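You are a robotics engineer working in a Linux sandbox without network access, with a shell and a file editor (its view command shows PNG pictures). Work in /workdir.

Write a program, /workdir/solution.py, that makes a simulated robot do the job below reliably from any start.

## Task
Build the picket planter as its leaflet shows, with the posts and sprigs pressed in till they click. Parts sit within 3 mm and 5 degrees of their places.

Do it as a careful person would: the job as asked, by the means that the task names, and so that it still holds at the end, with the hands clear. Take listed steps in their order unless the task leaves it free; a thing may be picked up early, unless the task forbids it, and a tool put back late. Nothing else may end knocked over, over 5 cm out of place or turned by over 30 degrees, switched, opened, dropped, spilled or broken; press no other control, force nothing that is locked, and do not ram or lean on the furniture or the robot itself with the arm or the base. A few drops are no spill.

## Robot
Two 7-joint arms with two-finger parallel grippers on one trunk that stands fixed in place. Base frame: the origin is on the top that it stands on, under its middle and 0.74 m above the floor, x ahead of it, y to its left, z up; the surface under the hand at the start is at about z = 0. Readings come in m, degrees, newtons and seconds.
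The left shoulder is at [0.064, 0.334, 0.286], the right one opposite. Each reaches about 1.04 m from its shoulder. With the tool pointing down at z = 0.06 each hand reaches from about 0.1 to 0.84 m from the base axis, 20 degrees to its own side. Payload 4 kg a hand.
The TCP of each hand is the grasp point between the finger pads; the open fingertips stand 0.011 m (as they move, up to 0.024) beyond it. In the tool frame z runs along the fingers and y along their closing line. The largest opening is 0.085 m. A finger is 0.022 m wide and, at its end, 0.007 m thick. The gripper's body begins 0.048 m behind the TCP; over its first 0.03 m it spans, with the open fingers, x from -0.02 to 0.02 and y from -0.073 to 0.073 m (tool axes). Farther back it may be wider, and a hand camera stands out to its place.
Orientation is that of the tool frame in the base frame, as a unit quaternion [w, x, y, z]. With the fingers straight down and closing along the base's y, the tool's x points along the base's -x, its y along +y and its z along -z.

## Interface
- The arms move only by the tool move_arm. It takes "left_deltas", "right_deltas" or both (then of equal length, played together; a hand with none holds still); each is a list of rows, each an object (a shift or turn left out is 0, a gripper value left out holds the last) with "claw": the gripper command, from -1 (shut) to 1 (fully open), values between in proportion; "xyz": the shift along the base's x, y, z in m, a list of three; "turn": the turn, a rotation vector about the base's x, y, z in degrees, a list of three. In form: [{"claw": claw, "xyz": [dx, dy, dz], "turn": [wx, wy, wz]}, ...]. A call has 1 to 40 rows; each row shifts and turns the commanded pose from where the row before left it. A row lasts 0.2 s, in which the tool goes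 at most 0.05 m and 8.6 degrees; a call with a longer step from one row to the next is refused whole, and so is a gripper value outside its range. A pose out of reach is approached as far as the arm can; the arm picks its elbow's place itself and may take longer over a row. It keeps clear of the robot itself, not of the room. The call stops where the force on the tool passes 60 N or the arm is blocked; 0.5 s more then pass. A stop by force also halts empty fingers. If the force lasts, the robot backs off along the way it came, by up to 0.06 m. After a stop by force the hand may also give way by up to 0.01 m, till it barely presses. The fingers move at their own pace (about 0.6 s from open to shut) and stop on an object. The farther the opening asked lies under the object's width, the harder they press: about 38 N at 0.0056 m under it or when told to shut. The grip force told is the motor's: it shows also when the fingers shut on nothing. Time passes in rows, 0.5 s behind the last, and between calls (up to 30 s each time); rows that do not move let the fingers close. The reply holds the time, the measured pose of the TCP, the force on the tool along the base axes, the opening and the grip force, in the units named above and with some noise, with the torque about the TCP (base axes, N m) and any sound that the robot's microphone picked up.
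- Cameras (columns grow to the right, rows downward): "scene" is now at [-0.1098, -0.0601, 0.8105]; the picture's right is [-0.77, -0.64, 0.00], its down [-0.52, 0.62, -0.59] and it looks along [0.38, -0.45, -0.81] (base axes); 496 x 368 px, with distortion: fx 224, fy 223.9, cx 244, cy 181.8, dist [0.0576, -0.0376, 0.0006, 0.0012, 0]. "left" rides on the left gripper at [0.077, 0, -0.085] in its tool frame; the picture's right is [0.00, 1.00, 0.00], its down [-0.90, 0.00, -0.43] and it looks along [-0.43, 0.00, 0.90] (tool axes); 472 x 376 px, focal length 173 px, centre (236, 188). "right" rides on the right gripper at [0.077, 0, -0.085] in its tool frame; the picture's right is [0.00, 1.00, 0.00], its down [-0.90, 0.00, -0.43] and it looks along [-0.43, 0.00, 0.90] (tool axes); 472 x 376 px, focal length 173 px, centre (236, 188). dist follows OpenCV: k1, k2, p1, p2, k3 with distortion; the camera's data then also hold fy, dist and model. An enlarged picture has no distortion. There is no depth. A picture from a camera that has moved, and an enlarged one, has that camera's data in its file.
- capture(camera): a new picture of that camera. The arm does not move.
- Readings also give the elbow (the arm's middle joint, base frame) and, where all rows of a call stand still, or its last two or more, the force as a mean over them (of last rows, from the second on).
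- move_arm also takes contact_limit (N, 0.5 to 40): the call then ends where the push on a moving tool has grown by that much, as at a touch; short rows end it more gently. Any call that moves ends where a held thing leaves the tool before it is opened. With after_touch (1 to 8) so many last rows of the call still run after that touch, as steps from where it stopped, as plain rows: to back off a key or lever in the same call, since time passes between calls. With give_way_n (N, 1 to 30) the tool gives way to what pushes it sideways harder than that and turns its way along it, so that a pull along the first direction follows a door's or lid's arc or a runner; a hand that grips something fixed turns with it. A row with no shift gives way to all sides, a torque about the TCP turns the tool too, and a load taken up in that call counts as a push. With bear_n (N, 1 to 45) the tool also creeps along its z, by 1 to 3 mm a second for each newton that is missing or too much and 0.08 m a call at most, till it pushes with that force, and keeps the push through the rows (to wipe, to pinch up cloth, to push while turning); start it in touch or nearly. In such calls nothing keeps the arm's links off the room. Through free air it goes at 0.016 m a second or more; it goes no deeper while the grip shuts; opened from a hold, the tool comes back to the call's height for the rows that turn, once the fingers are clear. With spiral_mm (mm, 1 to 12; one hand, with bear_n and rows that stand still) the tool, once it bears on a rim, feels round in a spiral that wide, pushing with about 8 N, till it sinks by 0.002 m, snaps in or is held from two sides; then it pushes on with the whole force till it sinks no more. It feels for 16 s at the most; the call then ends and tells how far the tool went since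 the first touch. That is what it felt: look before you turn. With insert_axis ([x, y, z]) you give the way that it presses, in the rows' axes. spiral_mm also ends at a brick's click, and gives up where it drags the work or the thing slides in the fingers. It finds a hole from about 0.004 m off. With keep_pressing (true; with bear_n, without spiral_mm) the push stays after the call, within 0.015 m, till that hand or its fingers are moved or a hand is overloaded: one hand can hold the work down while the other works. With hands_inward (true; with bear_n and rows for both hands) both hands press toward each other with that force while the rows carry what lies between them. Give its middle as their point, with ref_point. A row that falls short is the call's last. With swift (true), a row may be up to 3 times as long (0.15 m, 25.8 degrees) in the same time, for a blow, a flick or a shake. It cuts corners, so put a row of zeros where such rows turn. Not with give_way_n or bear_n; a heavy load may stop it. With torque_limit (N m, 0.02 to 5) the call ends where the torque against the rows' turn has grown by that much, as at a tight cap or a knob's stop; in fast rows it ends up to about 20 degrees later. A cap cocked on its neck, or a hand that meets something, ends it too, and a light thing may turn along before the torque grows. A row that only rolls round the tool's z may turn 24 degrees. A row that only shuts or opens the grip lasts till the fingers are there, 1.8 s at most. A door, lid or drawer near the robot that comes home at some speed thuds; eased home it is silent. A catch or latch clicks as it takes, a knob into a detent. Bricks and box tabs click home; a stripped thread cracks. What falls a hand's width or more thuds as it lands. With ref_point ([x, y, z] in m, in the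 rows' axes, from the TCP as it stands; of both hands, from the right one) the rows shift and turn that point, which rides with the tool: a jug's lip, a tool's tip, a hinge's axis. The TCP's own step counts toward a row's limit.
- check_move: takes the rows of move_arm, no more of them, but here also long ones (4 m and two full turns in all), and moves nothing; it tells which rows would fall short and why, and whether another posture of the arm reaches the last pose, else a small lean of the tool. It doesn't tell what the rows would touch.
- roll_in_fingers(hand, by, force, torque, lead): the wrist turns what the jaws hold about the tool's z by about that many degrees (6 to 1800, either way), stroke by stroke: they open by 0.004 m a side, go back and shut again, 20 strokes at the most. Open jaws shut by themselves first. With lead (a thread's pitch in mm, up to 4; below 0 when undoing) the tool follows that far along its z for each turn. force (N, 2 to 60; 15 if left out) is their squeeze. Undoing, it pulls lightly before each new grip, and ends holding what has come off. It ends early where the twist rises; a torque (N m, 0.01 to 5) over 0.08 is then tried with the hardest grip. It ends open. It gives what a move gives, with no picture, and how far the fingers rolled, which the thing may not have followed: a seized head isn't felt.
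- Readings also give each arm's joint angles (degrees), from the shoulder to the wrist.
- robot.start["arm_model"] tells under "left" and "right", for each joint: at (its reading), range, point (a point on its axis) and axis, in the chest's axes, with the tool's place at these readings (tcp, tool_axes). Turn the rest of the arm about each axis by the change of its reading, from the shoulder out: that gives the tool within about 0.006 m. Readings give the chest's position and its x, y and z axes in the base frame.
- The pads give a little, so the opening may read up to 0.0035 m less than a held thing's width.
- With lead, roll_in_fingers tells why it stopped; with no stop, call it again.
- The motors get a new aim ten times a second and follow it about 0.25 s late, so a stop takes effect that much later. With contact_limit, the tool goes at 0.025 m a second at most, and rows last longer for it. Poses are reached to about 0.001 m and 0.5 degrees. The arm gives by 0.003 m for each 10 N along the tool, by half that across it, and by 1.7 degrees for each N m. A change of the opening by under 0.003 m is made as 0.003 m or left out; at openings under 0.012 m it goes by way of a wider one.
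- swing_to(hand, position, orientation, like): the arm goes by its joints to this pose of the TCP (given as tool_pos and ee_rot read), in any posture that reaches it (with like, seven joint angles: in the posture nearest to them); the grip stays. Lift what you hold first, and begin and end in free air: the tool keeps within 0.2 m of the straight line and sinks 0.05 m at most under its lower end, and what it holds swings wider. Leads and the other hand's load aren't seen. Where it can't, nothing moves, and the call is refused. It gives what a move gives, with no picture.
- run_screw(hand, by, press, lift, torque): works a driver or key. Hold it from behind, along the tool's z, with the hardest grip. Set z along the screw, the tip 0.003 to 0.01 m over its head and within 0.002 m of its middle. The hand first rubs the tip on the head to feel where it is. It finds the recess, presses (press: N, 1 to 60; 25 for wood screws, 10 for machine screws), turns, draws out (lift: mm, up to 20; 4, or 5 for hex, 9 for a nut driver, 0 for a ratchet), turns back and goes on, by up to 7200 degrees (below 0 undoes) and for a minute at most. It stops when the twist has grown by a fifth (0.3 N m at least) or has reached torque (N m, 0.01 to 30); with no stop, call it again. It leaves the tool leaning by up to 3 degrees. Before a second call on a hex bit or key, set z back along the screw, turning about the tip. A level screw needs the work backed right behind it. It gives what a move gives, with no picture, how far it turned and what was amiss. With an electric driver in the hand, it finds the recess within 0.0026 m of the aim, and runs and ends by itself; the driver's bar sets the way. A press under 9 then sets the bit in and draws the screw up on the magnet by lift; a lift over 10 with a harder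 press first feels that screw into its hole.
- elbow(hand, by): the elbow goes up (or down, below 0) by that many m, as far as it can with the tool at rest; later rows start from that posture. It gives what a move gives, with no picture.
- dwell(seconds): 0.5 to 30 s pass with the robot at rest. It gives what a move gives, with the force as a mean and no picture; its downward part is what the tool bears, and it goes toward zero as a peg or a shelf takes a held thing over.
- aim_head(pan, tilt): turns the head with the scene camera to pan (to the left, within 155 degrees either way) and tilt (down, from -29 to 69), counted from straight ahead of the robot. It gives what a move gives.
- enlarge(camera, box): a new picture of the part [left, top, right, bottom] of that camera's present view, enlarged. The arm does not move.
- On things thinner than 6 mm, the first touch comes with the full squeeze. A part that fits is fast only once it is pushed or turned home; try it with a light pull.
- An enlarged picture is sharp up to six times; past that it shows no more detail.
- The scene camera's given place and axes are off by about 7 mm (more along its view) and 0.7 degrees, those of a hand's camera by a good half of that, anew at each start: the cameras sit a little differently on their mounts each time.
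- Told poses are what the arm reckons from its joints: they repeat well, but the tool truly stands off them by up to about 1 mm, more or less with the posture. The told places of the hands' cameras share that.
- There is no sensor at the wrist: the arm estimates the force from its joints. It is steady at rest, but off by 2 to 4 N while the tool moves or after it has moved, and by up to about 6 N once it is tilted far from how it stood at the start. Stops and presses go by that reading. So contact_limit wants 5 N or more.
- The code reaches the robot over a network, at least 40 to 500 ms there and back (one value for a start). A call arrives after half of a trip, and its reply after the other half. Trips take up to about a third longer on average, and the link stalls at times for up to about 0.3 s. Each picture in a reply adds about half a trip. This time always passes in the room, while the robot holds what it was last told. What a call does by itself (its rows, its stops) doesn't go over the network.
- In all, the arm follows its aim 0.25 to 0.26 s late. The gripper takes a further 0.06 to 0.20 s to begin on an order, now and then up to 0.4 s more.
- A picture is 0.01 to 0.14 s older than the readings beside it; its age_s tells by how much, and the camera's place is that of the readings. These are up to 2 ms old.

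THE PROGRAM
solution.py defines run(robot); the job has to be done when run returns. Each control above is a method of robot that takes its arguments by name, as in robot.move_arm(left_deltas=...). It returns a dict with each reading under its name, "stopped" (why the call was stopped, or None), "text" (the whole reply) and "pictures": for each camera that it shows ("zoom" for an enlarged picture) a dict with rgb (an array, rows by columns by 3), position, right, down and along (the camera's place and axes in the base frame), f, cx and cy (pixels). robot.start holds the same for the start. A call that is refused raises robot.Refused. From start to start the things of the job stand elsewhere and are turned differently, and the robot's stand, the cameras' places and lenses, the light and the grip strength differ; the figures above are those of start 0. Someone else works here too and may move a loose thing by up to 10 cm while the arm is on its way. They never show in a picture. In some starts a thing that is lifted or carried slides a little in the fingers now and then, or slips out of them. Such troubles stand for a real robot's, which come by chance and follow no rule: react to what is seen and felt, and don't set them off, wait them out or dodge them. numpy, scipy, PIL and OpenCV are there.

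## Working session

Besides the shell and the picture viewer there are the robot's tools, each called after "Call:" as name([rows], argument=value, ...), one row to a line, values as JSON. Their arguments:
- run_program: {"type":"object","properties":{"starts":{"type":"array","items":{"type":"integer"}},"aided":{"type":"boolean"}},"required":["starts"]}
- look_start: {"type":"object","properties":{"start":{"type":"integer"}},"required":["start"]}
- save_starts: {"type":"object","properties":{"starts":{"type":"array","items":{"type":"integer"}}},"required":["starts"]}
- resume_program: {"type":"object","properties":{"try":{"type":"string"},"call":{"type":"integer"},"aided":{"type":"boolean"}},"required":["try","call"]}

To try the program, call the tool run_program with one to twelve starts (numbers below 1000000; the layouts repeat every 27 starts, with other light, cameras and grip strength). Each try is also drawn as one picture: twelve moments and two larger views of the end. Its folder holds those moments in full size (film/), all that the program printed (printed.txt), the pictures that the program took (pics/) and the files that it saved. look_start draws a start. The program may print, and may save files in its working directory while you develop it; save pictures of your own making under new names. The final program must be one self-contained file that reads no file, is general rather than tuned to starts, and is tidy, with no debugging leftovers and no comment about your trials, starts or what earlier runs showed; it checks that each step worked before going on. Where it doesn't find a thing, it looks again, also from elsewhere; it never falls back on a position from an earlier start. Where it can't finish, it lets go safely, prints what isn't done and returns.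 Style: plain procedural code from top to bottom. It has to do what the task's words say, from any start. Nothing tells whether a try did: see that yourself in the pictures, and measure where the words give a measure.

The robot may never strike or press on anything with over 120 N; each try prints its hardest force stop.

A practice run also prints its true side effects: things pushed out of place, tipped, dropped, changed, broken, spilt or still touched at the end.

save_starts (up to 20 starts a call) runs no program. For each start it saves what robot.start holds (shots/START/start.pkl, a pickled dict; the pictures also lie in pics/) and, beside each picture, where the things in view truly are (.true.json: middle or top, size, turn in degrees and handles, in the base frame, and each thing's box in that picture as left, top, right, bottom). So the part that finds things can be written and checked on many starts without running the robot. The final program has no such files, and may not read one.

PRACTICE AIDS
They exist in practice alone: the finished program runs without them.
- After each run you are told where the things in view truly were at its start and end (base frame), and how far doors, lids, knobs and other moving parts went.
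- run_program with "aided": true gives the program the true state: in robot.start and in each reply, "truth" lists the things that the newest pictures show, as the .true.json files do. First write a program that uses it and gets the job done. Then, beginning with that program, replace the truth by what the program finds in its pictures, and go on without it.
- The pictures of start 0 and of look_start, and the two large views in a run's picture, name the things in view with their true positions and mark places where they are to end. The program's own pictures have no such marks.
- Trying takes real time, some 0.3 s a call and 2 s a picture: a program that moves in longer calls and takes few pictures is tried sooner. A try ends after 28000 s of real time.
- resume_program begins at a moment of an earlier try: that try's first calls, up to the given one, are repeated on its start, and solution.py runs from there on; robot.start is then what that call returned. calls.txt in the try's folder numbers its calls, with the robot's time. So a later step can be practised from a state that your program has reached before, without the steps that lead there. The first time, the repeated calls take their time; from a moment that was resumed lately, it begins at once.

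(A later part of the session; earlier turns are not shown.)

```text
truly, at the start (base frame, m): planter base middle [0.23, -0.48, 0.026], turned -90.0 degrees; fence panel middle [0.205, -0.291, 0.053], turned -85.0 degrees; fence panel middle [0.255, -0.286, 0.053], turned -85.0 degrees; fence panel middle [0.305, -0.282, 0.053], turned -85.0 degrees; fence panel middle [0.354, -0.277, 0.053], turned -85.0 degrees; corner post middle [0.145, -0.233, 0.058], turned -85.0 degrees; corner post middle [0.148, -0.275, 0.058], turned -85.0 degrees; corner post middle [0.152, -0.316, 0.058], turned -85.0 degrees; corner post middle [0.156, -0.358, 0.058], turned -85.0 degrees; tall mandarin sprig middle [0.021, -0.715, 0.017], turned -143.0 degrees; blossom sprig middle [0.475, -0.63, 0.018], turned 35.0 degrees; blossom sprig middle [0.265, -0.625, 0.089], turned 90.0 degrees; short mandarin sprig middle [0.452, -0.438, 0.025], turned -9.0 degrees; short mandarin sprig middle [0.371, -0.521, 0.023], turned -4.0 degrees; short mandarin sprig middle [0.363, -0.79, 0.025], turned -95.0 degrees; short mandarin sprig middle [-0.018, -0.504, 0.025], turned 176.0 degrees
truly, at the end (base frame, m): planter base middle [0.23, -0.48, 0.026], turned -90.0 degrees; fence panel middle [0.23, -0.409, 0.068], turned 180.0 degrees; fence panel middle [0.301, -0.481, 0.068], turned -90.0 degrees; fence panel middle [0.229, -0.553, 0.068], turned 0.0 degrees; fence panel middle [0.157, -0.48, 0.068], turned -90.0 degrees; corner post middle [0.301, -0.553, 0.057], turned -90.0 degrees; corner post middle [0.302, -0.409, 0.057], turned -90.0 degrees; corner post middle [0.158, -0.408, 0.057], turned 180.0 degrees; tall mandarin sprig middle [0.23, -0.48, 0.129], turned -60.0 degrees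; blossom sprig middle [0.229, -0.534, 0.113], turned -72.0 degrees; blossom sprig middle [0.23, -0.426, 0.113], turned -175.0 degrees; short mandarin sprig middle [0.183, -0.453, 0.11], turned -127.0 degrees; short mandarin sprig middle [0.183, -0.507, 0.11], turned -87.0 degrees; short mandarin sprig middle [0.276, -0.508, 0.11], turned -36.0 degrees; short mandarin sprig middle [0.276, -0.454, 0.11], turned 98.0 degrees
     0. ] [89.6  0.   0. ] to go [  0.   -0.5 -28.8] [0.5 0.2 0. ]
   creep [0.1 0.5 0.3] [ 0.18 -0.29 -0.01]
   creep [ 0.5 -0.8 -0.3] [-0.27  0.    0.02]
   #591 move_arm t=1416 stopped=stopped in row 18 (right hand): touch 
   #594 move_arm t=1419 stopped=- snap
PICK #597 t=1422 real=3241 short Rl-105/26 cost 2.6 give 0.000 [ -15.8 -579.5   32.8] [ -87.5   84.5 -179.6]
  refit #603 short [ -16.5 -581.9   33.2] [ -87.    85.6 -177.6] 0.76 err [0.6 1.4 2.2] tilt 91/94
  refit #606 short [ -19.9 -582.1   26.2] [ -81.8   88.4 -171.1] 0.67 err [-0.9  1.4 -1. ] tilt 91/92
  one view 0.63
PASS #611 t=1465 real=3304 Lt-36/45
  grip #620 [-2.   0.4 -1.1] [-0.   2.6 -0.1] True share 0.59 op 0.0043 err [-0.   2.5 -0.6] tilt 85/85
SET #625 t=1491 real=3356 14 Lt-36/45
   #628 swing_to REFUSED it found no way there; nothing moved [ 65.  25.  -5. 119. -27. -31.  79.] [ 59.  34.  -0.  73.  91. -49.  58.]
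  grip #636 [-1.3  0.7 -1. ] [-0.   0.3 -0.6] True share 0.49 op 0.0228 err [-0.3  1.5  1.8] tilt 0/1
  aim [ 229.  -478.7    0. ] [89.4  0.   0. ] to go [-18.4  -9.7 -99.2] [ 0.  -0.5 -0. ]
  grip #640 [ 0.3 -0.   0. ] [-0.  -0.3  0.3] True share 0.44 op 0.0307 err [-0.5  1.2  1.2] tilt 1/0
  aim [ 228.9 -478.9    0. ] [89.2  0.   0. ] to go [  1.2   0.1 -29.7] [ 0.1  0.4 -0. ]
   creep [ 0.8 -0.1 -0.5] [ 0.19 -0.08 -0.04]
   creep [-0.4  0.4  1.1] [-0.12  0.33  0.  ]
   #644 move_arm t=1561 stopped=- snap
The planter is built.
TIMES robot {'swing_to': 1206, 'enlarge': 83, 'move_arm': 1120} own {'make_view': 7, 'find_way': 22, 'rate_postures': 110, 'outlooks': 17, 'close_up': 90, 'climb': 21, 'find_edges': 9, 'fit_shape': 861, 'fit_part': 143, 'first_survey': 325, 'place_options': 43, 'choose_pick': 139, 'refit': 26, 'fit_share': 3, 'pick_up': 623, 'next_step': 2761, 'fit_held': 39, 'sight_part': 596, 'creep': 251, 'set_in': 1758, 'is_seated': 13, 'plan_pass': 2, 'pass_over': 212, 'take_stock': 81, 'recover': 192}
TRUE base err [-1.1  1.1  0. ] tilt 0/0 ['err [-1.1  1.2 -0. ] tilt 0/0', 'err [-0.1  1.1 -0. ] tilt 0/0', 'err [-0.1  2.1 -0. ] tilt 0/0', 'err [-1.1  2.1 -0. ] tilt 0/0', 'err [-0.1  2.1 -0.5] tilt 0/0', 'err [-1.1  2.1 -0.5] tilt 0/0', 'err [-0.1  1.1 -0.5] tilt 0/0', 'err [-0.1  2.1 -0.5] tilt 0/0', 'err [-1.1  1.1  0.5] tilt 0/0', 'err [-0.4  1.1  0.5] tilt 0/0', 'err [-0.8  1.1  0.5] tilt 0/0', 'err [-1.2  1.8  0.5] tilt 0/0', 'err [-0.5  1.8  0.5] tilt 0/0', 'err [-0.7  1.5  0.5] tilt 0/0', 'err [0.  1.5 0.5] tilt 0/0']
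END built 15 calls 655 t 1587

start 30: the program ran to its end; ended at 1680 s after 647 calls; force stops 0; side effects: none; picture: runs/034_start30/film.png
truly, at the start (base frame, m): planter base middle [0.248, -0.341, 0.026], turned -90.0 degrees; fence panel middle [0.277, -0.132, 0.053], turned -85.0 degrees; fence panel middle [0.327, -0.127, 0.053], turned -85.0 degrees; fence panel middle [0.377, -0.123, 0.053], turned -85.0 degrees; fence panel middle [0.427, -0.119, 0.053], turned -85.0 degrees; corner post middle [0.217, -0.074, 0.058], turned -85.0 degrees; corner post middle [0.221, -0.116, 0.058], turned -85.0 degrees; corner post middle [0.224, -0.157, 0.058], turned -85.0 degrees; corner post middle [0.228, -0.199, 0.058], turned -85.0 degrees; tall mandarin sprig middle [0.452, -0.452, 0.017], turned -169.0 degrees; blossom sprig middle [0.135, -0.577, 0.018], turned 1.0 degrees; blossom sprig middle [0.463, -0.279, 0.018], turned 82.0 degrees; short mandarin sprig middle [0.5, -0.603, 0.023], turned -79.0 degrees; short mandarin sprig middle [0.127, -0.473, 0.025], turned -60.0 degrees; short mandarin sprig middle [0.232, -0.61, 0.019], turned 128.0 degrees; short mandarin sprig middle [0.379, -0.643, 0.019], turned -118.0 degrees
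truly, at the end (base frame, m): planter base middle [0.247, -0.341, 0.026], turned -90.0 degrees; fence panel middle [0.246, -0.269, 0.068], turned -180.0 degrees; fence panel middle [0.319, -0.341, 0.068], turned 91.0 degrees; fence panel middle [0.247, -0.413, 0.068], turned -180.0 degrees; fence panel middle [0.175, -0.341, 0.068], turned 90.0 degrees; corner post middle [0.319, -0.413, 0.057], turned -180.0 degrees; corner post middle [0.175, -0.413, 0.057], turned -180.0 degrees; corner post middle [0.319, -0.269, 0.057], turned -91.0 degrees; corner post middle [0.175, -0.269, 0.057], turned -90.0 degrees; tall mandarin sprig middle [0.247, -0.341, 0.129], turned -30.0 degrees; blossom sprig middle [0.247, -0.395, 0.113], turned 180.0 degrees; blossom sprig middle [0.247, -0.287, 0.113], turned 138.0 degrees; short mandarin sprig middle [0.2, -0.314, 0.11], turned 26.0 degrees; short mandarin sprig middle [0.294, -0.368, 0.11], turned -52.0 degrees; short mandarin sprig middle [0.2, -0.368, 0.11], turned -176.0 degrees; short mandarin sprig middle [0.294, -0.314, 0.11], turned 164.0 degrees
13 real=3228 short Rl-90/26 cost 2.5 give 0.000 [ 302.1 -626.1    6.5] [-10.7  81.1   3.3]
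  refit #595 short [ 303.9 -624.1   10. ] [-9.7 83.2  4.9] 0.73 err [ 1.3 -1.1  0.4] tilt 82/83
  refit #598 short [ 303.4 -624.4    9.4] [-10.2  82.3   4. ] 0.72 err [ 0.8 -0.7  1. ] tilt 82/82
  one view 0.74
PASS #603 t=1550 real=3279 Lt-24/45
   #604 swing_to REFUSED it found no way there; nothing moved [-65.  27. -34. 121.  50.  34. 158.] [-60.  17. -54. 127.  99.   3. 143.]
   #607 swing_to REFUSED it found no way there; nothing moved [-60.  17. -55. 127. 100.   4. 141.] [-73.  17. -54. 121. 155. -44. 120.]
  grip #614 [-1.3  0.3 -0.8] [0.  0.4 1. ] True share 0.60 op 0.0048 err [ 0.5 -0.1 -0.1] tilt 61/62
SET #619 t=1579 real=3333 14 Lt-24/45
   #622 swing_to REFUSED it found no way there; nothing moved [ 30.  32. -29. 107.  14. -12.  93.] [ 46.  26.   2.  78. 127. -54.  88.]
  grip #629 [ 3.4 -2.3  1.2] [ 0.  -1.1 -1.4] True share 0.57 op 0.0226 err [ 0.1 -0.7  0.6] tilt 2/2
  aim [ 246.4 -341.7    0. ] [90.2  0.   0. ] to go [ -18.2  -10.4 -100.9] [ 1.9 -0.1  0. ]
  grip #633 [-0.4  0.9  1.5] [0.  0.  0.5] True share 0.54 op 0.0303 err [-1.  -0.8  0.7] tilt 1/1
  aim [ 246.2 -341.9    0. ] [90.4  0.   0. ] to go [ -0.1  -0.  -30.3] [-0.5  0.2  0. ]
   creep [0.4 0.  1. ] [-0.22 -0.36 -0.  ]
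   creep [-0.  -0.2 -0.6] [0.05 0.1  0.05]
   #636 move_arm t=1654 stopped=stopped in row 18 (left hand): touch snap
The planter is built.
TIMES robot {'swing_to': 1304, 'enlarge': 108, 'move_arm': 1148} own {'make_view': 7, 'find_way': 26, 'rate_postures': 118, 'outlooks': 16, 'close_up': 114, 'climb': 20, 'find_edges': 8, 'fit_shape': 683, 'fit_part': 166, 'first_survey': 334, 'place_options': 61, 'choose_pick': 138, 'refit': 35, 'fit_share': 4, 'pick_up': 733, 'next_step': 3217, 'fit_held': 38, 'sight_part': 478, 'creep': 192, 'feel_for_hole': 20, 'set_in': 1923, 'plan_pass': 3, 'pass_over': 384, 'is_seated': 19}
TRUE base err [-0.8 -0.9  0. ] tilt 0/0 ['err [-0.3 -0.3 -0. ] tilt 0/0', 'err [-1.4 -0.3 -0. ] tilt 0/0', 'err [-1.4 -1.5 -0. ] tilt 0/0', 'err [-0.3 -1.4 -0. ] tilt 0/0', 'err [-0.8 -1.4 -0.5] tilt 0/0', 'err [-0.3 -0.9 -0.5] tilt 0/0', 'err [-0.8 -0.3 -0.5] tilt 0/0', 'err [-0.4 -0.9 -0.5] tilt 0/0', 'err [-0.8 -0.9  0.5] tilt 0/0', 'err [-1.3 -0.9  0.5] tilt 0/0', 'err [-0.4 -0.9  0.5] tilt 0/0', 'err [-0.8 -1.3  0.5] tilt 0/0', 'err [-0.4 -1.3  0.5] tilt 0/0', 'err [-0.9 -0.5  0.5] tilt 0/0', 'err [-1.3 -0.5  0.5] tilt 0/0']
END built 15 calls 647 t 1680

start 31: the program ran to its end; ended at 1846 s after 705 calls; force stops 0; side effects: none; picture: runs/034_start31/film.png
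truly, at the start (base frame, m): planter base middle [0.218, -0.36, 0.026], turned -92.0 degrees; fence panel middle [0.273, -0.151, 0.053], turned -95.0 degrees; fence panel middle [0.323, -0.155, 0.053], turned -95.0 degrees; fence panel middle [0.373, -0.16, 0.053], turned -95.0 degrees; fence panel middle [0.422, -0.164, 0.053], turned -95.0 degrees; corner post middle [0.224, -0.083, 0.058], turned -95.0 degrees; corner post middle [0.22, -0.125, 0.058], turned -95.0 degrees; corner post middle [0.216, -0.166, 0.058], turned -95.0 degrees; corner post middle [0.212, -0.208, 0.058], turned -95.0 degrees; tall mandarin sprig middle [0.392, -0.284, 0.017], turned 98.0 degrees; blossom sprig middle [0.036, -0.499, 0.018], turned 179.0 degrees; blossom sprig middle [0.259, -0.692, 0.018], turned -67.0 degrees; short mandarin sprig middle [0.165, -0.671, 0.025], turned -74.0 degrees; short mandarin sprig middle [0.439, -0.433, 0.025], turned 11.0 degrees; short mandarin sprig middle [0.403, -0.583, 0.029], turned 101.0 degrees; short mandarin sprig middle [0.348, -0.68, 0.025], turned -61.0 degrees
truly, at the end (base frame, m): planter base middle [0.219, -0.36, 0.026], turned -92.0 degrees; fence panel middle [0.291, -0.363, 0.068], turned -92.0 degrees; fence panel middle [0.222, -0.289, 0.068], turned -2.0 degrees; fence panel middle [0.216, -0.433, 0.068], turned -2.0 degrees; fence panel middle [0.146, -0.357, 0.068], turned 88.0 degrees; corner post middle [0.288, -0.435, 0.057], turned 179.0 degrees; corner post middle [0.293, -0.291, 0.057], turned -91.0 degrees; corner post middle [0.145, -0.43, 0.057], turned 179.0 degrees; corner post middle [0.15, -0.286, 0.057], turned 178.0 degrees; tall mandarin sprig middle [0.219, -0.36, 0.129], turned 166.0 degrees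; blossom sprig middle [0.217, -0.414, 0.113], turned 54.0 degrees; blossom sprig middle [0.221, -0.306, 0.113], turned 0.0 degrees; short mandarin sprig middle [0.267, -0.335, 0.11], turned 6.0 degrees; short mandarin sprig middle [0.173, -0.332, 0.11], turned -84.0 degrees; short mandarin sprig middle [0.171, -0.386, 0.11], turned -101.0 degrees; short mandarin sprig middle [0.265, -0.389, 0.11], turned 47.0 degrees
hare 0.51 op 0.0304 err [-0.9  0.   2.1] tilt 1/1
  aim [ 218.  -360.8    0. ] [88.4  0.   0. ] to go [  0.3   0.9 -29.6] [ 1.2 -0.1 -0. ]
   creep [-0.6  0.2 -0.6] [-0.02 -0.2  -0.01]
   creep [ 0.3 -0.5  0.8] [-0.02 -0.21  0.1 ]
   #651 move_arm t=1679 stopped=stopped in row 17 (right hand): touch 
   #653 move_arm t=1682 stopped=- snap
PICK #656 t=1685 real=3597 short Rl-105/26 cost 1.9 give 0.000 [ 239.9 -645.1   27.8] [  37.9   88.6 -162.1]
  refit #661 short [ 238.9 -643.3   30.4] [  32.3   87.9 -168.1] 0.71 err [-0.6  0.   2.6] tilt 91/92
  refit #664 short [ 239.5 -644.    27.9] [  37.2   88.5 -163.1] 0.69 err [-0.1 -0.5  0.9] tilt 91/91
  one view 0.76
PASS #669 t=1724 real=3651 Lt-24/45
  grip #675 [-1.5 -0.1 -1.7] [-0.   3.4 -0.4] True share 0.68 op 0.0044 err [-1.   0.4  0. ] tilt 82/82
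SET #680 t=1750 real=3704 14 Lt-24/45
  grip #687 [-0.3 -0.3 -0.3] [ 0.  -0.1 -0. ] True share 0.62 op 0.0231 err [ 0.8 -0.2  1.1] tilt 0/0
  aim [ 219.9 -361.2    0. ] [88.3  0.   0. ] to go [ -15.4   -9.6 -100.6] [ 0.1 -0.  -0. ]
  grip #691 [0.  0.7 0.6] [0.  0.1 0.6] True share 0.42 op 0.0308 err [ 0.6 -0.8  0.6] tilt 0/1
  aim [ 219.8 -361.3    0. ] [88.3  0.   0. ] to go [  0.2  -0.6 -31. ] [ 0.5  0.3 -0. ]
   creep [ 0.3  0.5 -0.5] [-0.11  0.08  0.15]
   creep [-0.5 -0.3 -0.1] [ 0.22 -0.28  0.12]
   #694 move_arm t=1827 stopped=stopped in row 18 (left hand): touch snap
The planter is built.
TIMES robot {'swing_to': 1460, 'enlarge': 109, 'move_arm': 1250} own {'make_view': 8, 'find_way': 18, 'rate_postures': 146, 'outlooks': 21, 'close_up': 117, 'climb': 23, 'find_edges': 10, 'fit_shape': 686, 'fit_part': 200, 'first_survey': 348, 'place_options': 57, 'choose_pick': 200, 'refit': 37, 'fit_share': 3, 'pick_up': 771, 'next_step': 3371, 'fit_held': 44, 'sight_part': 399, 'creep': 184, 'set_in': 1803, 'feel_for_hole': 8, 'plan_pass': 5, 'pass_over': 571, 'is_seated': 20, 'take_stock': 60, 'recover': 107}
TRUE base err [ 0.8 -1.3  0. ] tilt 0/0 ['err [ 1.7 -0.5 -0. ] tilt 0/0', 'err [ 1.  -0.5 -0. ] tilt 0/0', 'err [ 0.  -1.2 -0. ] tilt 0/0', 'err [ 0.7 -1.2 -0. ] tilt 0/0', 'err [ 1.9 -2.2 -0.5] tilt 0/0', 'err [ 1.7 -0.3 -0.5] tilt 0/0', 'err [ 0.8 -0.5 -0.5] tilt 0/0', 'err [-0.  -0.4 -0.5] tilt 0/0', 'err [ 0.8 -1.3  0.5] tilt 0/0', 'err [ 1.2 -1.3  0.5] tilt 0/0', 'err [ 0.5 -1.4  0.5] tilt 0/0', 'err [ 0.8 -0.7  0.5] tilt 0/0', 'err [ 0.9 -1.   0.5] tilt 0/0', 'err [ 1.3 -0.9  0.5] tilt 0/0', 'err [ 0.4 -0.7  0.5] tilt 0/0']
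END built 15 calls 705 t 1846

start 34: the program ran to its end; ended at 1897 s after 732 calls; force stops 0; side effects: none; picture: runs/034_start34/film.png
truly, at the start (base frame, m): planter base middle [0.271, -0.114, 0.026], turned -85.0 degrees; fence panel middle [0.226, 0.08, 0.053], turned -86.0 degrees; fence panel middle [0.275, 0.083, 0.053], turned -86.0 degrees; fence panel middle [0.325, 0.087, 0.053], turned -86.0 degrees; fence panel middle [0.375, 0.091, 0.053], turned -86.0 degrees; corner post middle [0.166, 0.139, 0.058], turned -86.0 degrees; corner post middle [0.169, 0.097, 0.058], turned -86.0 degrees; corner post middle [0.172, 0.055, 0.058], turned -86.0 degrees; corner post middle [0.175, 0.013, 0.058], turned -86.0 degrees; tall mandarin sprig middle [0.496, -0.253, 0.027], turned 133.0 degrees; blossom sprig middle [0.278, -0.397, 0.017], turned 87.0 degrees; blossom sprig middle [0.486, -0.177, 0.017], turned -171.0 degrees; short mandarin sprig middle [0.156, -0.122, 0.025], turned 2.0 degrees; short mandarin sprig middle [0.115, -0.214, 0.025], turned -100.0 degrees; short mandarin sprig middle [0.197, -0.422, 0.025], turned 70.0 degrees; short mandarin sprig middle [0.517, -0.363, 0.025], turned -38.0 degrees
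truly, at the end (base frame, m): planter base middle [0.272, -0.115, 0.026], turned -84.0 degrees; fence panel middle [0.28, -0.187, 0.068], turned 6.0 degrees; fence panel middle [0.344, -0.108, 0.068], turned -85.0 degrees; fence panel middle [0.265, -0.043, 0.068], turned -175.0 degrees; fence panel middle [0.201, -0.122, 0.068], turned 95.0 degrees; corner post middle [0.207, -0.193, 0.057], turned 95.0 degrees; corner post middle [0.35, -0.179, 0.057], turned -84.0 degrees; corner post middle [0.337, -0.036, 0.057], turned -174.0 degrees; corner post middle [0.193, -0.05, 0.057], turned -83.0 degrees; tall mandarin sprig middle [0.272, -0.115, 0.129], turned -121.0 degrees; blossom sprig middle [0.277, -0.168, 0.113], turned -74.0 degrees; blossom sprig middle [0.267, -0.061, 0.113], turned 48.0 degrees; short mandarin sprig middle [0.321, -0.137, 0.11], turned 165.0 degrees; short mandarin sprig middle [0.223, -0.092, 0.11], turned 165.0 degrees; short mandarin sprig middle [0.316, -0.083, 0.11], turned -178.0 degrees; short mandarin sprig middle [0.228, -0.146, 0.11], turned 135.0 degrees
-101.6] [-0.7  0.4 -0. ]
  grip #676 [-0.2 -0.2 -0.1] [-0.  -0.1  0.1] True share 0.51 op 0.0228 err [ 1.6 -0.5  1. ] tilt 1/0
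  aim [ 273.5 -115.4    0. ] [95.6  0.   0. ] to go [  0.2   0.4 -29.5] [-0.4  0.1 -0. ]
   creep [-0.3 -0.2 -0.2] [-0.14  0.25  0.12]
   creep [-0.3  0.1 -0.3] [-0.37 -0.32  0.01]
   #679 move_arm t=1732 stopped=stopped in row 18 (right hand): touch snap
PICK #682 t=1737 real=3556 short Ll75/14 cost 2.8 give 0.000 [ 121.7 -402.5   11.5] [-11.   85.5   4.3]
  refit #687 short [ 121.6 -402.7   22.6] [-1.4 88.9 12.6] 0.78 err [ 1.7  0.2 -0.8] tilt 91/89
  refit #690 short [ 123.2 -400.3   25.9] [156.4  88.3 172.5] 0.68 err [ 2.5 -0.4 -1.4] tilt 91/92
  one view 0.66
PASS #695 t=1771 real=3605 Rt-12/45
  grip #700 [-0.9  0.3 -0.7] [ 0.  -0.4 -0.2] True share 0.46 op 0.0049 err [ 0.9 -0.4  2. ] tilt 21/20
SET #705 t=1807 real=3672 14 Rt-12/45
  grip #712 [-0.2  0.6  0.6] [0.  0.3 0.1] True share 0.55 op 0.0220 err [-0.   0.8  2.7] tilt 0/0
  aim [ 272.8 -114.6    0. ] [95.7  0.   0. ] to go [ -16.7  -10.9 -100.2] [ 0.  -0.3  0. ]
  grip #716 [ 1.  -1.  -0.6] [ 0.  -0.4 -0.4] True share 0.45 op 0.0296 err [0.7 0.7 1.6] tilt 0/0
  aim [ 272.9 -114.4    0. ] [95.6  0.   0. ] to go [  0.4   0.  -29.1] [0.3 0.2 0. ]
   creep [ 0.5 -0.2 -0.4] [ 0.   -0.33 -0.12]
   creep [-0.1  0.1 -0. ] [-0.04  0.15 -0.  ]
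   #719 move_arm t=1872 stopped=stopped in row 18 (right hand): touch 
   #722 move_arm t=1875 stopped=- snap
The planter is built.
TIMES robot {'swing_to': 1590, 'enlarge': 102, 'move_arm': 1184} own {'make_view': 6, 'find_way': 57, 'rate_postures': 158, 'outlooks': 16, 'close_up': 108, 'climb': 20, 'find_edges': 9, 'fit_shape': 619, 'fit_part': 158, 'first_survey': 355, 'place_options': 62, 'choose_pick': 158, 'refit': 34, 'fit_share': 3, 'pick_up': 950, 'next_step': 3508, 'fit_held': 30, 'sight_part': 417, 'creep': 186, 'set_in': 2072, 'feel_for_hole': 46, 'is_seated': 18, 'plan_pass': 2, 'pass_over': 291}
TRUE base err [0.9 0.6 0. ] tilt 0/0 ['err [1.6 0.  0. ] tilt 0/0', 'err [0.5 0.3 0. ] tilt 0/0', 'err [1.2 0.2 0. ] tilt 0/0', 'err [ 1.3 -0.1  0. ] tilt 0/0', 'err [ 0.2  0.6 -0.5] tilt 0/0', 'err [-0.1  1.  -0.5] tilt 0/0', 'err [ 0.5  0.7 -0.5] tilt 0/0', 'err [ 0.8  0.3 -0.5] tilt 0/0', 'err [0.9 0.6 0.5] tilt 0/0', 'err [0.6 0.4 0.5] tilt 0/0', 'err [ 1.2 -0.1  0.5] tilt 0/0', 'err [ 0.7 -0.1  0.5] tilt 0/0', 'err [1.  0.2 0.5] tilt 0/0', 'err [1.1 0.4 0.5] tilt 0/0', 'err [0.8 0.1 0.5] tilt 0/0']
END built 15 calls 732 t 1897

start 40: the program ran to its end; ended at 2736 s after 892 calls; force stops 0; side effects: none; picture: runs/034_start40/film.png
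truly, at the start (base frame, m): planter base middle [0.172, -0.068, 0.026], turned -89.0 degrees; fence panel middle [0.3, 0.129, 0.053], turned -88.0 degrees; fence panel middle [0.35, 0.13, 0.053], turned -88.0 degrees; fence panel middle [0.4, 0.131, 0.053], turned -88.0 degrees; fence panel middle [0.45, 0.133, 0.053], turned -88.0 degrees; corner post middle [0.244, 0.19, 0.058], turned -88.0 degrees; corner post middle [0.245, 0.148, 0.058], turned -88.0 degrees; corner post middle [0.246, 0.106, 0.058], turned -88.0 degrees; corner post middle [0.247, 0.064, 0.058], turned -88.0 degrees; tall mandarin sprig middle [0.332, -0.07, 0.024], turned 119.0 degrees; blossom sprig middle [0.107, -0.181, 0.017], turned 107.0 degrees; blossom sprig middle [0.23, -0.413, 0.018], turned -91.0 degrees; short mandarin sprig middle [0.364, -0.362, 0.025], turned 109.0 degrees; short mandarin sprig middle [0.372, -0.161, 0.027], turned 118.0 degrees; short mandarin sprig middle [0.502, -0.107, 0.025], turned 117.0 degrees; short mandarin sprig middle [0.47, -0.372, 0.025], turned 119.0 degrees
truly, at the end (base frame, m): planter base middle [0.172, -0.068, 0.026], turned -89.0 degrees; fence panel middle [0.172, 0.004, 0.068], turned 1.0 degrees; fence panel middle [0.245, -0.067, 0.068], turned -89.0 degrees; fence panel middle [0.174, -0.141, 0.068], turned -179.0 degrees; fence panel middle [0.101, -0.07, 0.068], turned -89.0 degrees; corner post middle [0.102, -0.142, 0.057], turned -179.0 degrees; corner post middle [0.099, 0.002, 0.057], turned 1.0 degrees; corner post middle [0.243, 0.005, 0.057], turned -179.0 degrees; corner post middle [0.246, -0.139, 0.057], turned 91.0 degrees; tall mandarin sprig middle [0.172, -0.068, 0.129], turned 6.0 degrees; blossom sprig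 middle [0.171, -0.014, 0.113], turned -18.0 degrees; blossom sprig middle [0.174, -0.122, 0.113], turned 38.0 degrees; short mandarin sprig middle [0.126, -0.096, 0.11], turned -171.0 degrees; short mandarin sprig middle [0.312, 0.25, 0.019], turned -51.0 degrees; short mandarin sprig middle [0.125, -0.042, 0.11], turned 111.0 degrees; short mandarin sprig middle [0.22, -0.094, 0.11], turned 103.0 degrees
[0.3222, 0.3283, 0.6648] op 0.0000 gf 28 F [1.9, -2.5, -0.9] M [0.4, 0.05, 0.12] right [0.1967, -0.0429, 0.3329] op 0.0227 gf 0 F [0.1, 0.0, -0.7] M [0.04, 0.0, 0.19]
   #836 OFF right [ 65.   4.  76. 100. -13.  74.  59.] [ 3. -0.  2. 96. -9. 65. 31.] [28. -1. 27. 96. -8. 65. 30.]
   #837 OFF right [28. -1. 27. 96. -8. 65. 30.] [ -2.   1. -14. 109.  -5.  78.  22.] [ 32.  -0.  20. 110.  -5.  78.  22.]
STOCK #845 t=2523 real=5220 base [172.7 -68.2   0. ] [91.3  0.   0. ] rack [351.4 131.    0. ] [1.7 0.  0. ] holder [ 315.1 -260.1    0. ] [-0.  0.  0.] edge -0.433 missing ['short']
STOCK #857 t=2580 real=5325 base [172.9 -68.2   0. ] [91.3  0.   0. ] rack [352.2 130.7   0. ] [1.6 0.  0. ] holder [ 315. -260.    0.] [-0.1  0.   0. ] edge -0.433 missing ['short']
Trouble: no short was found.
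RECOVER #857 t=2580 real=5326 left [0.3222, 0.3283, 0.6648] op 0.0000 gf 28 F [2.0, -2.6, -1.0] M [0.42, 0.03, 0.14] right [0.3168, 0.0244, 0.3328] op 0.0227 gf 0 F [0.4, 1.6, 1.6] M [-0.22, 0.07, 0.01]
STOCK #870 t=2632 real=5398 base [172.6 -67.6   0. ] [91.2  0.   0. ] rack [351.4 131.5   0. ] [1.7 0.  0. ] holder [ 315.4 -259.7    0. ] [-0.1  0.   0. ] edge -0.433 missing ['short']
STOCK #883 t=2684 real=5490 base [173.  -67.6   0. ] [91.2  0.   0. ] rack [351.4 131.3   0. ] [1.6 0.  0. ] holder [ 315.4 -259.7    0. ] [-0.  0.  0.] edge -0.433 missing ['short']
Trouble: no short was found.
Not done, still to be set in: short
TIMES robot {'swing_to': 2508, 'enlarge': 156, 'move_arm': 1109, 'dwell': 3} own {'make_view': 13, 'find_way': 45, 'rate_postures': 153, 'outlooks': 45, 'close_up': 169, 'climb': 42, 'find_edges': 13, 'fit_shape': 1279, 'fit_part': 164, 'first_survey': 346, 'place_options': 82, 'choose_pick': 116, 'refit': 38, 'fit_share': 3, 'pick_up': 785, 'next_step': 3087, 'lay_down': 37, 'fit_held': 43, 'sight_part': 383, 'creep': 159, 'feel_for_hole': 20, 'set_in': 1728, 'is_seated': 20, 'plan_pass': 5, 'pass_over': 374, 'take_stock': 754, 'recover': 2007}
TRUE base err [1.  0.4 0. ] tilt 0/0 ['err [ 0.4  0.9 -0. ] tilt 0/0', 'err [ 0.5  0.9 -0. ] tilt 0/0', 'err [ 0.5  0.9 -0. ] tilt 0/0', 'err [ 0.5  0.9 -0. ] tilt 0/0', 'err [-0.   0.9 -0.5] tilt 0/0', 'err [ 0.4  1.4 -0.5] tilt 0/0', 'err [-0.1  0.9 -0.5] tilt 0/0', 'err [-0.5  0.4 -0.5] tilt 0/0', 'err [1.  0.4 0.5] tilt 0/0', 'err [0.8 0.4 0.5] tilt 0/0', 'err [0.1 0.4 0.5] tilt 0/0', 'err [0.6 0.4 0.5] tilt 0/0', 'err [0.8 0.4 0.5] tilt 0/0', 'err [0.3 0.4 0.5] tilt 0/0']
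END built 14 calls 892 t 2736
```

```bash
cd /workdir && python3 rep.py 'runs/034*' x
```

```text
runs/034_start27 
  #44 post Rt-10/27 SET0 t14 ! | #75 post Lt-10/27 SET1 t7 sp ! | #112 post Lt-30/27 SET2 t9 sp ! | #153 post Rt-30/27 SET3 t14 ! | #182 panel Rt-30/20 SET4 t7 | #211 panel Rt-10/20 SET5 t9 | #240 panel Lt-10/20 SET6 t9 | #269 panel Lt-10/20 SET7 | #300 tall Ll90/26 >Rt0/45 r SET8 ! | #345 blossom Rt-24/43 SET9 r off PRESS#422 t28 ! | #438 blossom Rt105/37 >Ll-90/26 >Rt0/43 SET10 t17 ! | #503 short Ll-105/26 >Rt-24/45 SET11 t18 ! | #544 short Ll105/26 >Rt0/45 r SET12 ! | #593 short Rt-108/45 >Ll-90/26 >Rt-12/45 SET13 ! | #648 short Rl-105/26 >Lt-24/45 SET14 ! | The planter is built. | END built 15 calls 704 t 1696
runs/034_start28 
  #30 post Rt-30/27 SET0 t14 ! | #64 post Rt-30/27 SET1 t14 ! | #98 post Rt-30/27 SET2 t14 ! | #130 post Rt-30/27 SET3 t14 ! | #161 panel Rt-20/20 SET4 t8 | #191 panel Rt-10/20 SET5 t8 | #222 panel Rt-20/20 SET6 r t8 | #252 panel Rt30/20 SET7 t7 | #283 tall Rt-36/45 SET8 ! | #317 blossom Rt0/43 SET9 ! | #344 blossom Rt-108/43 >Ll-90/26 >Rt0/43 r r SET10 ! | #407 short Rt-36/45 SET11 t4 t4 t3 [the short did not go in.] #457 r off SET12 ! | #512 short Ll135/26 >Rt0/45 SET11 ! | #559 short Rt-36/45 SET13 t18 ! | #597 short Rl-105/26 >Lt-36/45 SET14 r ! | The planter is built. | END built 15 calls 655 t 1587
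runs/034_start30 
  #31 post Rt-10/27 SET0 t6 sp ! | #64 post Lt-10/27 SET1 t8 ! sp | #90 post Lt-20/27 SET2 t14 ! | #130 post Rt-20/27 SET3 t14 ! | #175 panel Rt0/20 >Ll150/20 >Rt-40/20 SET4 t8 | #237 panel Rt-10/20 SET5 t9 | #266 panel Rt0/20 SET6 t8 | #296 panel Lt0/20 SET7 t9 | #324 tall Rt-36/45 SET8 ! | #355 blossom Ll90/26 >Lt-24/43 SET9 off off off ! | #414 blossom Rl-75/26 >Ll-90/26 >Rt0/43 SET10 ! | #473 short Rl-90/26 >Lt-12/45 SET11 r ! | #519 short Rt-36/45 SET12 ! | #552 short Rt72/45 SET13 off ! | #590 short Rl-90/26 >Lt-24/45 r r SET14 r ! | The planter is built. | END built 15 calls 647 t 1680
runs/034_start31 
  #32 post Rt0/27 SET0 off t14 ! | #63 post Lt-10/27 SET1 t14 ! | #95 post Rt-30/27 SET2 t5 ! sp | #122 post Rt-30/27 SET3 t14 ! | #153 panel Rt0/20 >Ll150/20 >Rt-40/20 SET4 t9 | #212 panel Rt-20/20 SET5 t9 | #243 panel Lt-10/20 SET6 | #272 panel Lt0/20 SET7 | #301 tall Rl75/26 >Lt-36/45 SET8 ! | #350 blossom Rl-90/26 [the blossom is not where it was.] #362 | #378 blossom Rt-96/43 >Ll-90/26 r >Rt0/43 SET10 ! | #432 blossom Rl-75/14 >Lt-24/43 SET9 r ! | #480 short Rl-105/26 >Lt-24/45 SET13 t18 ! | #526 short Ll120/26 >Rt-12/45 SET11 r ! | #585 short Rt-108/45 >Ll-90/26 >Rt0/45 r SET12 t17 ! | #656 short Rl-105/26 >Lt-24/45 SET14 ! | The planter is built. | END built 15 calls 705 t 1846
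runs/034_start33 
  #33 post Lt-10/27 SET0 t9 sp ! | #82 post Rt0/27 SET1 t7 ! sp | #115 post Rt0/27 SET2 t7 sp ! | #146 post Rt-10/27 SET3 t7 ! sp | #173 panel Lt0/20 SET4 t8 | #202 panel Lt0/20 SET5 t9 | #236 panel Rt0/20 SET6 t9 | #269 panel Lt-10/20 SET7 t8 | #298 tall Rl-90/26 >Lt-12/45 SET8 ! | #347 blossom Ll75/26 >Rt0/43 SET9 ! | #397 short Ll75/14 LAY#412 t12 | #421 blossom Rt-90/37 >Rt0/43 SET10 ! | #465 short Ll75/26 >Rt0/45 SET11 t17 ! | #510 short Ll-105/26 >Rt-12/45 SET12 t18 ! | #567 short Rl90/26 >Lt0/45 SET13 ! | #618 short Ll-90/26 >Rt-12/45 SET14 t18 ! | The planter is built. | END built 15 calls 668 t 1822
runs/034_start34 
  #34 post Rt0/27 SET0 t14 ! | #74 post Rt0/27 SET1 t8 sp ! | #116 post Lt-10/27 SET2 t14 ! | #154 post Lt-10/27 SET3 t14 ! | #211 panel Lt0/20 off SET4 t8 | #263 panel Rt0/20 SET5 t7 | #292 panel Rt0/20 SET6 t8 | #322 panel Lt0/20 SET7 t9 | #348 tall Rl90/26 >Lt-12/45 SET8 ! | #410 blossom Lt-36/43 SET9 ! | #445 blossom Rt-48/43 SET10 ! | #475 short Lt-36/45 SET11 r r t18 ! | #546 short Rl-90/26 >Lt-12/45 r r SET12 ! | #610 short Ll-90/26 >Rt0/45 r SET13 ! | #682 short Ll75/14 >Rt-12/45 SET14 t18 ! | The planter is built. | END built 15 calls 732 t 1897
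runs/034_start40 
  #28 tall Ll90/26 LAY#38 | #43 post Lt-10/27 SET0 off off t8 ! sp | #78 post Rt0/27 SET1 t14 ! | #112 post Rt-10/27 SET2 t13 ! | #142 post Lt-10/27 SET3 t8 ! sp | #170 panel Lt0/20 SET4 t8 | #216 panel Lt0/20 SET5 t8 | #255 panel Lt0/20 SET6 t8 | #290 panel Rt-10/20 SET7 t9 | #322 tall Rl-90/26 >Lt0/45 SET8 r ! | #367 blossom Ll105/26 >Rt0/43 r SET9 t18 ! | #427 blossom Ll-90/14 >Rt0/43 SET10 ! | #474 short Rl90/26 >Lt0/45 SET11 ! | #518 short Rl75/26 >Lt-12/45 SET12 t18 ! | #565 short Rl75/26 >Lt0/45 SET13 ! | #606 short Rt84/45 >Lt-12/45 SET14 off THUD [the part has left the fingers.] #637 missing ['short'] missing ['short'] [no short was found.] #664 missing ['short'] missing ['short'] [no short was found.] #688 missing ['short'] missing ['short'] [no short was found.] #713 missing ['short'] missing ['short'] [no short was found.] #740 missing ['short'] missing ['short'] [no short was found.] #781 missing ['short'] missing ['short'] [no short was found.] #806 missing ['short'] missing ['short'] [no short was found.] #830 off off missing ['short'] missing ['short'] [no short was found.] #857 missing ['short'] missing ['short'] [no short was found.] | Not done, still to be set in: short | END built 14 calls 892 t 2736
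runs/034_start43 
  #37 post Rt0/27 SET0 t14 ! | #70 post Rt0/27 SET1 t7 sp ! | #99 post Lt0/27 SET2 t14 ! | #125 post Lt-10/27 SET3 t14 ! | #168 panel Lt0/20 SET4 t8 | #212 panel Lt0/20 off SET5 t9 | #256 panel Rt0/20 SET6 t9 | #289 panel Lt0/20 SET7 t9 | #315 tall Rl-90/26 >Lt-12/45 SET8 r ! | #381 blossom Rl-105/26 >Lt0/43 SET9 t18 ! | #435 blossom Ll-90/26 [the fingers did not shut on the blossom.] #460 | #475 blossom Rt-108/43 >Ll-90/26 >Rt-12/43 SET10 t18 ! | #528 short Rl-90/26 >Lt0/45 SET11 ! | #569 short Ll90/26 >Rt0/45 r SET12 [the planter is not where it was.] #613 SET13 r ! | #651 short Rl-75/14 >Ll-90/26 >Rt0/45 SET12 [the planter is not where it was.] #700 SET14 off ! | #733 short Rt-84/45 >Ll-90/26 r >Rt0/45 SET12 ! | The planter is built. | END built 15 calls 810 t 2200
runs/034_start49 
  #30 post Rt-20/27 SET0 r r t7 ! sp | #63 post Rt-20/27 SET1 ! | #92 post Rt-30/27 SET2 t14 ! | #123 post Rt-30/27 SET3 t14 ! | #156 panel Rt0/20 SET4 t8 | #187 panel Rt0/20 SET5 t8 | #218 panel Rt-10/20 SET6 t9 | #248 panel Rt-20/20 SET7 t8 | #279 tall Rt-120/45 >Ll-90/26 >Rt0/45 SET8 t18 ! | #341 blossom Rl90/26 >Lt-36/43 SET9 ! | #388 blossom Rt108/43 >Ll-90/26 >Rt0/43 SET10 ! | #444 short Rt-72/45 >Ll-90/26 >Rt0/45 SET11 ! | #498 short Rt-120/45 >Ll-90/26 >Rt-12/45 r SET12 ! | #562 short Rt-108/45 >Ll-90/26 >Rt0/45 SET13 ! | #617 short Rl-105/26 >Lt-48/45 SET14 t18 ! | The planter is built. | END built 15 calls 672 t 1763
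runs/034_start51 off | #31 short Rl90/26 LAY#45 r | #54 post Rt-20/27 SET0 t14 ! | #84 post Rt-20/27 SET1 t14 ! | #115 post Rt-20/27 SET2 t6 ! sp | #142 post Rt-10/27 SET3 t14 ! | #176 panel Rt-10/20 SET4 t9 | #206 panel Rt0/20 SET5 t9 | #236 panel Rt0/20 SET6 t9 | #266 panel Rt-10/20 SET7 t7 | #295 tall Rt120/45 {#309 move_arm t=762 stopped=stopped in row 3 (right hand): the held thing left the tool} [the part has left the fingers.] #310 | #322 tall Rt120/45 >Ll-90/26 >Rt-12/45 SET8 ! | #375 blossom Rt0/43 SET9 ! | #401 blossom Rl75/26 LAY#415 | #420 blossom Rt-96/43 >Ll-90/26 r >Rt0/43 SET10 ! | #482 short Rt108/45 >Ll-90/26 >Rt0/45 SET11 ! | #540 short Rt-48/45 SET12 [the short is not as it was in the fingers.] #563 SET13 ! | #596 short Rt-108/45 >Ll-90/26 >Rt-12/45 SET12 ! | #649 short Rl75/26 >Lt-48/45 SET14 ! | The planter is built. | END built 15 calls 695 t 1995
runs/034_start52 
  #31 post Rt0/27 SET0 t14 ! | #63 post Rt0/27 SET1 t14 ! | #96 post Lt0/27 SET2 t7 ! sp | #120 post Lt-10/27 SET3 t14 ! | #149 panel Lt0/20 SET4 t9 | #175 panel Rt0/20 SET5 r t7 | #206 panel Rt0/20 SET6 t9 | #239 panel Rt0/20 SET7 t8 | #276 short Rl90/26 LAY#290 | #296 tall Rl-75/14 >Lt-12/45 SET8 ! | #351 blossom Rl90/26 [the fingers did not shut on the blossom.] #365 | #377 blossom Rl105/14 >Lt0/43 r r SET10 r r off t18 ! | #454 blossom Rl105/14 >Lt0/43 SET9 ! | #505 short Ll90/26 >Lt0/45 SET11 t18 ! | #548 short Rl75/26 >Lt-12/45 SET12 r r ! | #594 short Ll75/26 >Rt0/45 SET13 t17 ! | #643 short Rl105/26 >Lt-12/45 SET14 r r t17 ! | The planter is built. | END built 15 calls 699 t 1806
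runs/034_start72 
  #30 post Rt-10/27 SET0 t14 ! | #64 post Rt-10/27 SET1 t7 ! sp | #93 post Lt-20/27 SET2 t7 sp t9 sp t10 sp t7 sp ! | #152 post Rt-20/27 SET3 ! | #179 panel Rt-30/20 {#191 move_arm t=467 stopped=stopped in row 4 (right hand): the held thing left the tool} [the part has left the fingers.] #192 | #205 panel Rt-10/20 SET5 t9 | #231 panel Rt-30/20 SET4 t9 | #263 panel Rt0/20 SET6 t9 | #291 panel Lt0/20 SET7 | #327 tall Rl90/26 >Lt-36/45 SET8 r r r ! | #377 blossom Lt-36/43 >Lt-24/43 SET9 ! | #427 blossom Rl-105/26 >Lt-24/43 SET10 r r t8 t7 t6 [the blossom did not go in.] #490 r r SET10 r r ! | #540 short Rt-12/45 SET11 ! | #568 short Rt-96/45 >Ll-90/26 r >Rt0/45 SET12 unseated [the short is not in its hole.] #632 THUD [the part has left the fingers.] #638 missing ['short'] missing ['short'] | #664 short Rl-105/14 >Ll-90/26 >Rt0/45 SET14 ! | #721 short Rt-120/45 >Ll-90/26 r >Rt0/45 r r SET12 t17 ! [no short was found.] #787 off missing ['short'] missing ['short'] [no short was found.] #816 missing ['short'] missing ['short'] [no short was found.] #847 missing ['short'] missing ['short'] [no short was found.] #873 missing ['short'] missing ['short'] [no short was found.] #898 missing ['short'] missing ['short'] [no short was found.] #925 missing ['short'] missing ['short'] [no short was found.] #950 missing ['short'] missing ['short'] [no short was found.] #974 missing ['short'] missing ['short'] [no short was found.] #999 missing ['short'] missing ['short'] [no short was found.] | Not done, still to be set in: short | END built 14 calls 1029 t 3402
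```

```bash
cd /workdir && for s in 72 40; do echo == $s; grep -n -B22 -A12 "thud" runs/034_start$s/printed.txt | cut -c1-260; done
```

```text
== 72
230-   creep [-0.5 -0.6  0.7] [-0.03  0.   -0.  ]
231-   creep [ 0.1  0.4 -0.6] [-0.03  0.   -0.  ]
232-   #565 move_arm t=1521 stopped=stopped in row 18 (right hand): touch snap
233-PICK #568 t=1526 real=3295 short Rt-96/45 cost 2.7 give 0.000 [ 499.2 -577.7   25.6] [-75.2  88.5 153.9]
234-  refit #573 short [ 499.7 -578.2   28.4] [-73.4  88.4 155.2] 0.78 err [-0.9 -1.6  1.4] tilt 91/91
235-  refit #577 short [ 498.6 -576.9   28.2] [-65.9  87.8 162.6] 0.74 err [-2.1 -0.3  0.2] tilt 91/92
236-  one view 0.90
237-PASS #582 t=1578 real=3360 Ll-90/26
238-   #583 swing_to REFUSED it found no way there; nothing moved [-13.  30.   0. 106.  12.  57. 136.] [ -68.   17.  -52.   99.   -6.   52. -118.]
239-  grip #591 [ 2.  -3.8 -0.4] [ 0.  -0.8 -1.5] True share 0.65 op 0.0223 err [-1.7 -0.4 -0.6] tilt 100/100
240-PASS #596 t=1617 real=3437 Rt0/45
241-  grip #602 [2.2 1.  0.5] [-0.  -1.4  0.3] True share 0.61 op 0.0043 err [-1.1 -1.7  0.5] tilt 47/46
242-SET #607 t=1648 real=3497 12 Rt0/45
243-  grip #617 [-4.3  3.3 -0.4] [0.  1.5 0.6] True share 0.47 op 0.0232 err [-3.1  2.9  1. ] tilt 2/1
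244-  aim [ 244.  -366.9    0. ] [89.6  0.   0. ] to go [ 16.1   6.1 -99.4] [ 0.3 -1.4  0. ]
245-  grip #621 [0. 0. 0.] [0. 0. 0.] False share 0.38 op 0.0232 err [-3.4  2.5  1.1] tilt 2/0
246-  aim [ 244.3 -366.9    0. ] [89.7  0.   0. ] to go [  0.7  -0.1 -29.6] [-0. -0.  0.]
247-   creep [ 0.2  0.2 -0.5] [ 0.02  0.05 -0.  ]
248-   creep [0.2 0.  0.5] [ 0.02  0.05 -0.  ]
249-  seated False 0.30 err [-3.6  4.4  1.5] tilt 1/0
250-Trouble: the short is not in its hole.
251-RECOVER #632 t=1728 real=3702 left [0.1947, -0.2871, 0.2928] op 0.0228 gf 0 F [0.5, 0.8, 0.4] M [-0.07, 0.07, -0.03] right [0.1994, -0.3993, 0.2454] op 0.0228 gf 34 F [1.7, 2.4, -0.3] M [-0.46, 0.23, -0.07]
252:   #637 swing_to t=1746 stopped=stopped (right hand): the held thing left the tool thud, thud
253-Trouble: the part has left the fingers.
254-RECOVER #638 t=1749 real=3738 left [0.3226, 0.3274, 0.6645] op 0.0228 gf 0 F [1.0, -2.4, 0.8] M [0.22, 0.34, 0.2] right [0.4647, -0.2484, 0.3455] op 0.0000 gf 26 F [-0.5, 1.6, -0.7] M [-0.21, 0.05, -0.12]
255-STOCK #650 t=1779 real=3824 base [ 244.1 -367.2    0. ] [89.5  0.   0. ] rack [ 355.2 -159.8    0. ] [3.4 0.  0. ] holder [ 264.  -561.7    0. ] [-0.1  0.   0. ] edge -0.736 missing ['short']
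256-      short [ 325.3 -632.5   29.3] [ 164.2   87.  -171.5]
257-      short [ 273.2 -574.6   36.6] [110.7  84.7 173.6]
258-STOCK #664 t=1839 real=3936 base [ 244.3 -367.3    0. ] [89.5  0.   0. ] rack [ 355.5 -160.1    0. ] [3.4 0.  0. ] holder [ 264.1 -561.8    0. ] [-0.  0.  0.] edge -0.736 missing ['short']
259-      short [ 273.4 -574.5   37.2] [110.4  83.8 173.5]
260-      short [ 324.8 -632.8   27.6] [-162.9   89.2 -139.6]
261-PICK #664 t=1839 real=3944 short Rl-105/14 cost 2.5 give 0.000 [ 324.8 -632.8   27.6] [-162.9   89.2 -139.6]
262-  refit #667 short [ 324.6 -632.2   26.7] [-147.9   89.3 -124.2] 0.67 err [-0.6 -2.1  1.2] tilt 91/90
263-  refit #670 short [ 326.7 -632.9   27.5] [ 174.3   88.3 -161.6] 0.61 err [ 1.3 -3.4  0.2] tilt 91/92
264-  one view 0.67
== 40
191-PICK #565 t=1384 real=3022 short Rl75/26 cost 1.5 give 0.000 [ 405.  -413.4   27.2] [39.9 87.7  5.7]
192-  refit #569 short [ 405.6 -417.9   22.2] [43.3 88.6  9. ] 0.66 err [ 1.2 -1.  -0.8] tilt 91/89
193-  refit #572 short [ 404.8 -414.6   28.7] [-156.    87.7  171.5] 0.75 err [1.8 0.1 0.6] tilt 91/92
194-  one view 0.82
195-PASS #577 t=1421 real=3080 Lt0/45
196-  grip #584 [0.3 0.5 1.3] [0.  0.2 0.7] True share 0.47 op 0.0049 err [0.3 2.3 1.2] tilt 59/60
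197-SET #589 t=1448 real=3136 13 Lt0/45
198-  grip #596 [ 2.6  0.2 -0.9] [ 0.  -0.5 -0.3] True share 0.48 op 0.0227 err [ 0.7 -1.3  2.1] tilt 1/1
199-  aim [173.3 -68.    0. ] [91.1  0.   0. ] to go [-18.2   9.3 -99.6] [ 0.6 -0.1  0. ]
200-  grip #600 [-2.2 -0.3 -1.4] [0.  1.1 0. ] True share 0.47 op 0.0227 err [ 0.4 -0.4  1.1] tilt 0/1
201-  aim [173.3 -67.8   0. ] [91.  0.  0.] to go [ -0.6   0.7 -28.6] [-0.9 -0.6  0. ]
202-   creep [ 0.   0.2 -0.6] [ 0.08  0.07 -0.  ]
203-   creep [-0.1  0.   0.2] [ 0.08  0.07 -0.  ]
204-   #603 move_arm t=1514 stopped=stopped in row 18 (left hand): touch snap
205-PICK #606 t=1517 real=3320 short Rt84/45 cost 3.3 give 0.000 [ 309.  -206.5   31.8] [-144.2   86.3  179.2]
206-  refit #614 short [ 308.8 -205.    37.2] [-144.5   84.2 -179.9] 0.64 err [1.2 1.9 2.2] tilt 93/96
207-  refit #617 short [ 309.  -205.8   36. ] [-144.7   85.   179.2] 0.63 err [1.  1.9 2.1] tilt 93/95
208-  one view 0.65
209-PASS #622 t=1568 real=3390 Lt-12/45
210-  grip #627 [-0.1  0.8  2.1] [0.  0.2 1. ] True share 0.38 op 0.0043 err [2.1 1.2 4. ] tilt 46/48
211-SET #632 t=1588 real=3437 14 Lt-12/45
212-   #636 OFF left [ 38.  14.   5.  94. -19.  70.  59.] [ 54.  14.  -0.  95. -13.  72. -81.] [50. 12.  3. 95. -8. 67.  4.]
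213:   #636 swing_to t=1606 stopped=stopped (left hand): the held thing left the tool thud, thud
214-Trouble: the part has left the fingers.
215-RECOVER #637 t=1608 real=3475 left [0.3189, -0.0017, 0.2959] op 0.0000 gf 27 F [1.2, -0.4, 1.0] M [0.24, 0.07, -0.02] right [0.3216, -0.3289, 0.665] op 0.0227 gf 0 F [1.5, -4.1, 1.0] M [0.61, 0.08, 0.55]
216-STOCK #652 t=1672 real=3598 base [172.6 -68.3   0. ] [91.1  0.   0. ] rack [351.8 130.9   0. ] [1.6 0.  0. ] holder [ 315.5 -260.2    0. ] [-0.2  0.   0. ] edge -0.433 missing ['short']
217-STOCK #664 t=1720 real=3726 base [172.7 -68.3   0. ] [91.2  0.   0. ] rack [351.8 131.3   0. ] [1.6 0.  0. ] holder [ 315.6 -260.1    0. ] [-0.1  0.   0. ] edge -0.433 missing ['short']
218-Trouble: no short was found.
219-RECOVER #664 t=1720 real=3727 left [0.3222, 0.3283, 0.6647] op 0.0000 gf 28 F [2.0, -2.6, -0.1] M [0.5, 0.14, 0.07] right [0.4012, -0.0709, 0.3196] op 0.0227 gf 0 F [-0.7, 1.3, 1.4] M [-0.24, -0.1, 0.11]
220-STOCK #676 t=1777 real=3827 base [173.2 -68.1   0. ] [91.4  0.   0. ] rack [351.6 131.    0. ] [1.6 0.  0. ] holder [ 315.3 -260.2    0. ] [-0.1  0.   0. ] edge -0.433 missing ['short']
221-STOCK #688 t=1829 real=3941 base [172.9 -67.8   0. ] [91.3  0.   0. ] rack [351.7 130.4   0. ] [1.7 0.  0. ] holder [ 315.1 -260.3    0. ] [-0.1  0.   0. ] edge -0.433 missing ['short']
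222-Trouble: no short was found.
223-RECOVER #688 t=1829 real=3942 left [0.3221, 0.3283, 0.6648] op 0.0000 gf 28 F [1.9, -2.7, -0.2] M [0.52, 0.1, 0.12] right [0.4165, -0.1346, 0.3018] op 0.0227 gf 0 F [-2.9, 3.3, 1.1] M [-0.48, -0.23, 0.05]
224-STOCK #701 t=1890 real=4050 base [172.8 -68.1   0. ] [91.4  0.   0. ] rack [351.3 130.6   0. ] [1.5 0.  0. ] holder [ 315.  -259.4    0. ] [-0.  0.  0.] edge -0.433 missing ['short']
225-STOCK #713 t=1942 real=4152 base [172.9 -67.7   0. ] [91.3  0.   0. ] rack [350.9 131.6   0. ] [1.7 0.  0. ] holder [ 315.3 -259.9    0. ] [-0.1  0.   0. ] edge -0.433 missing ['short']
```

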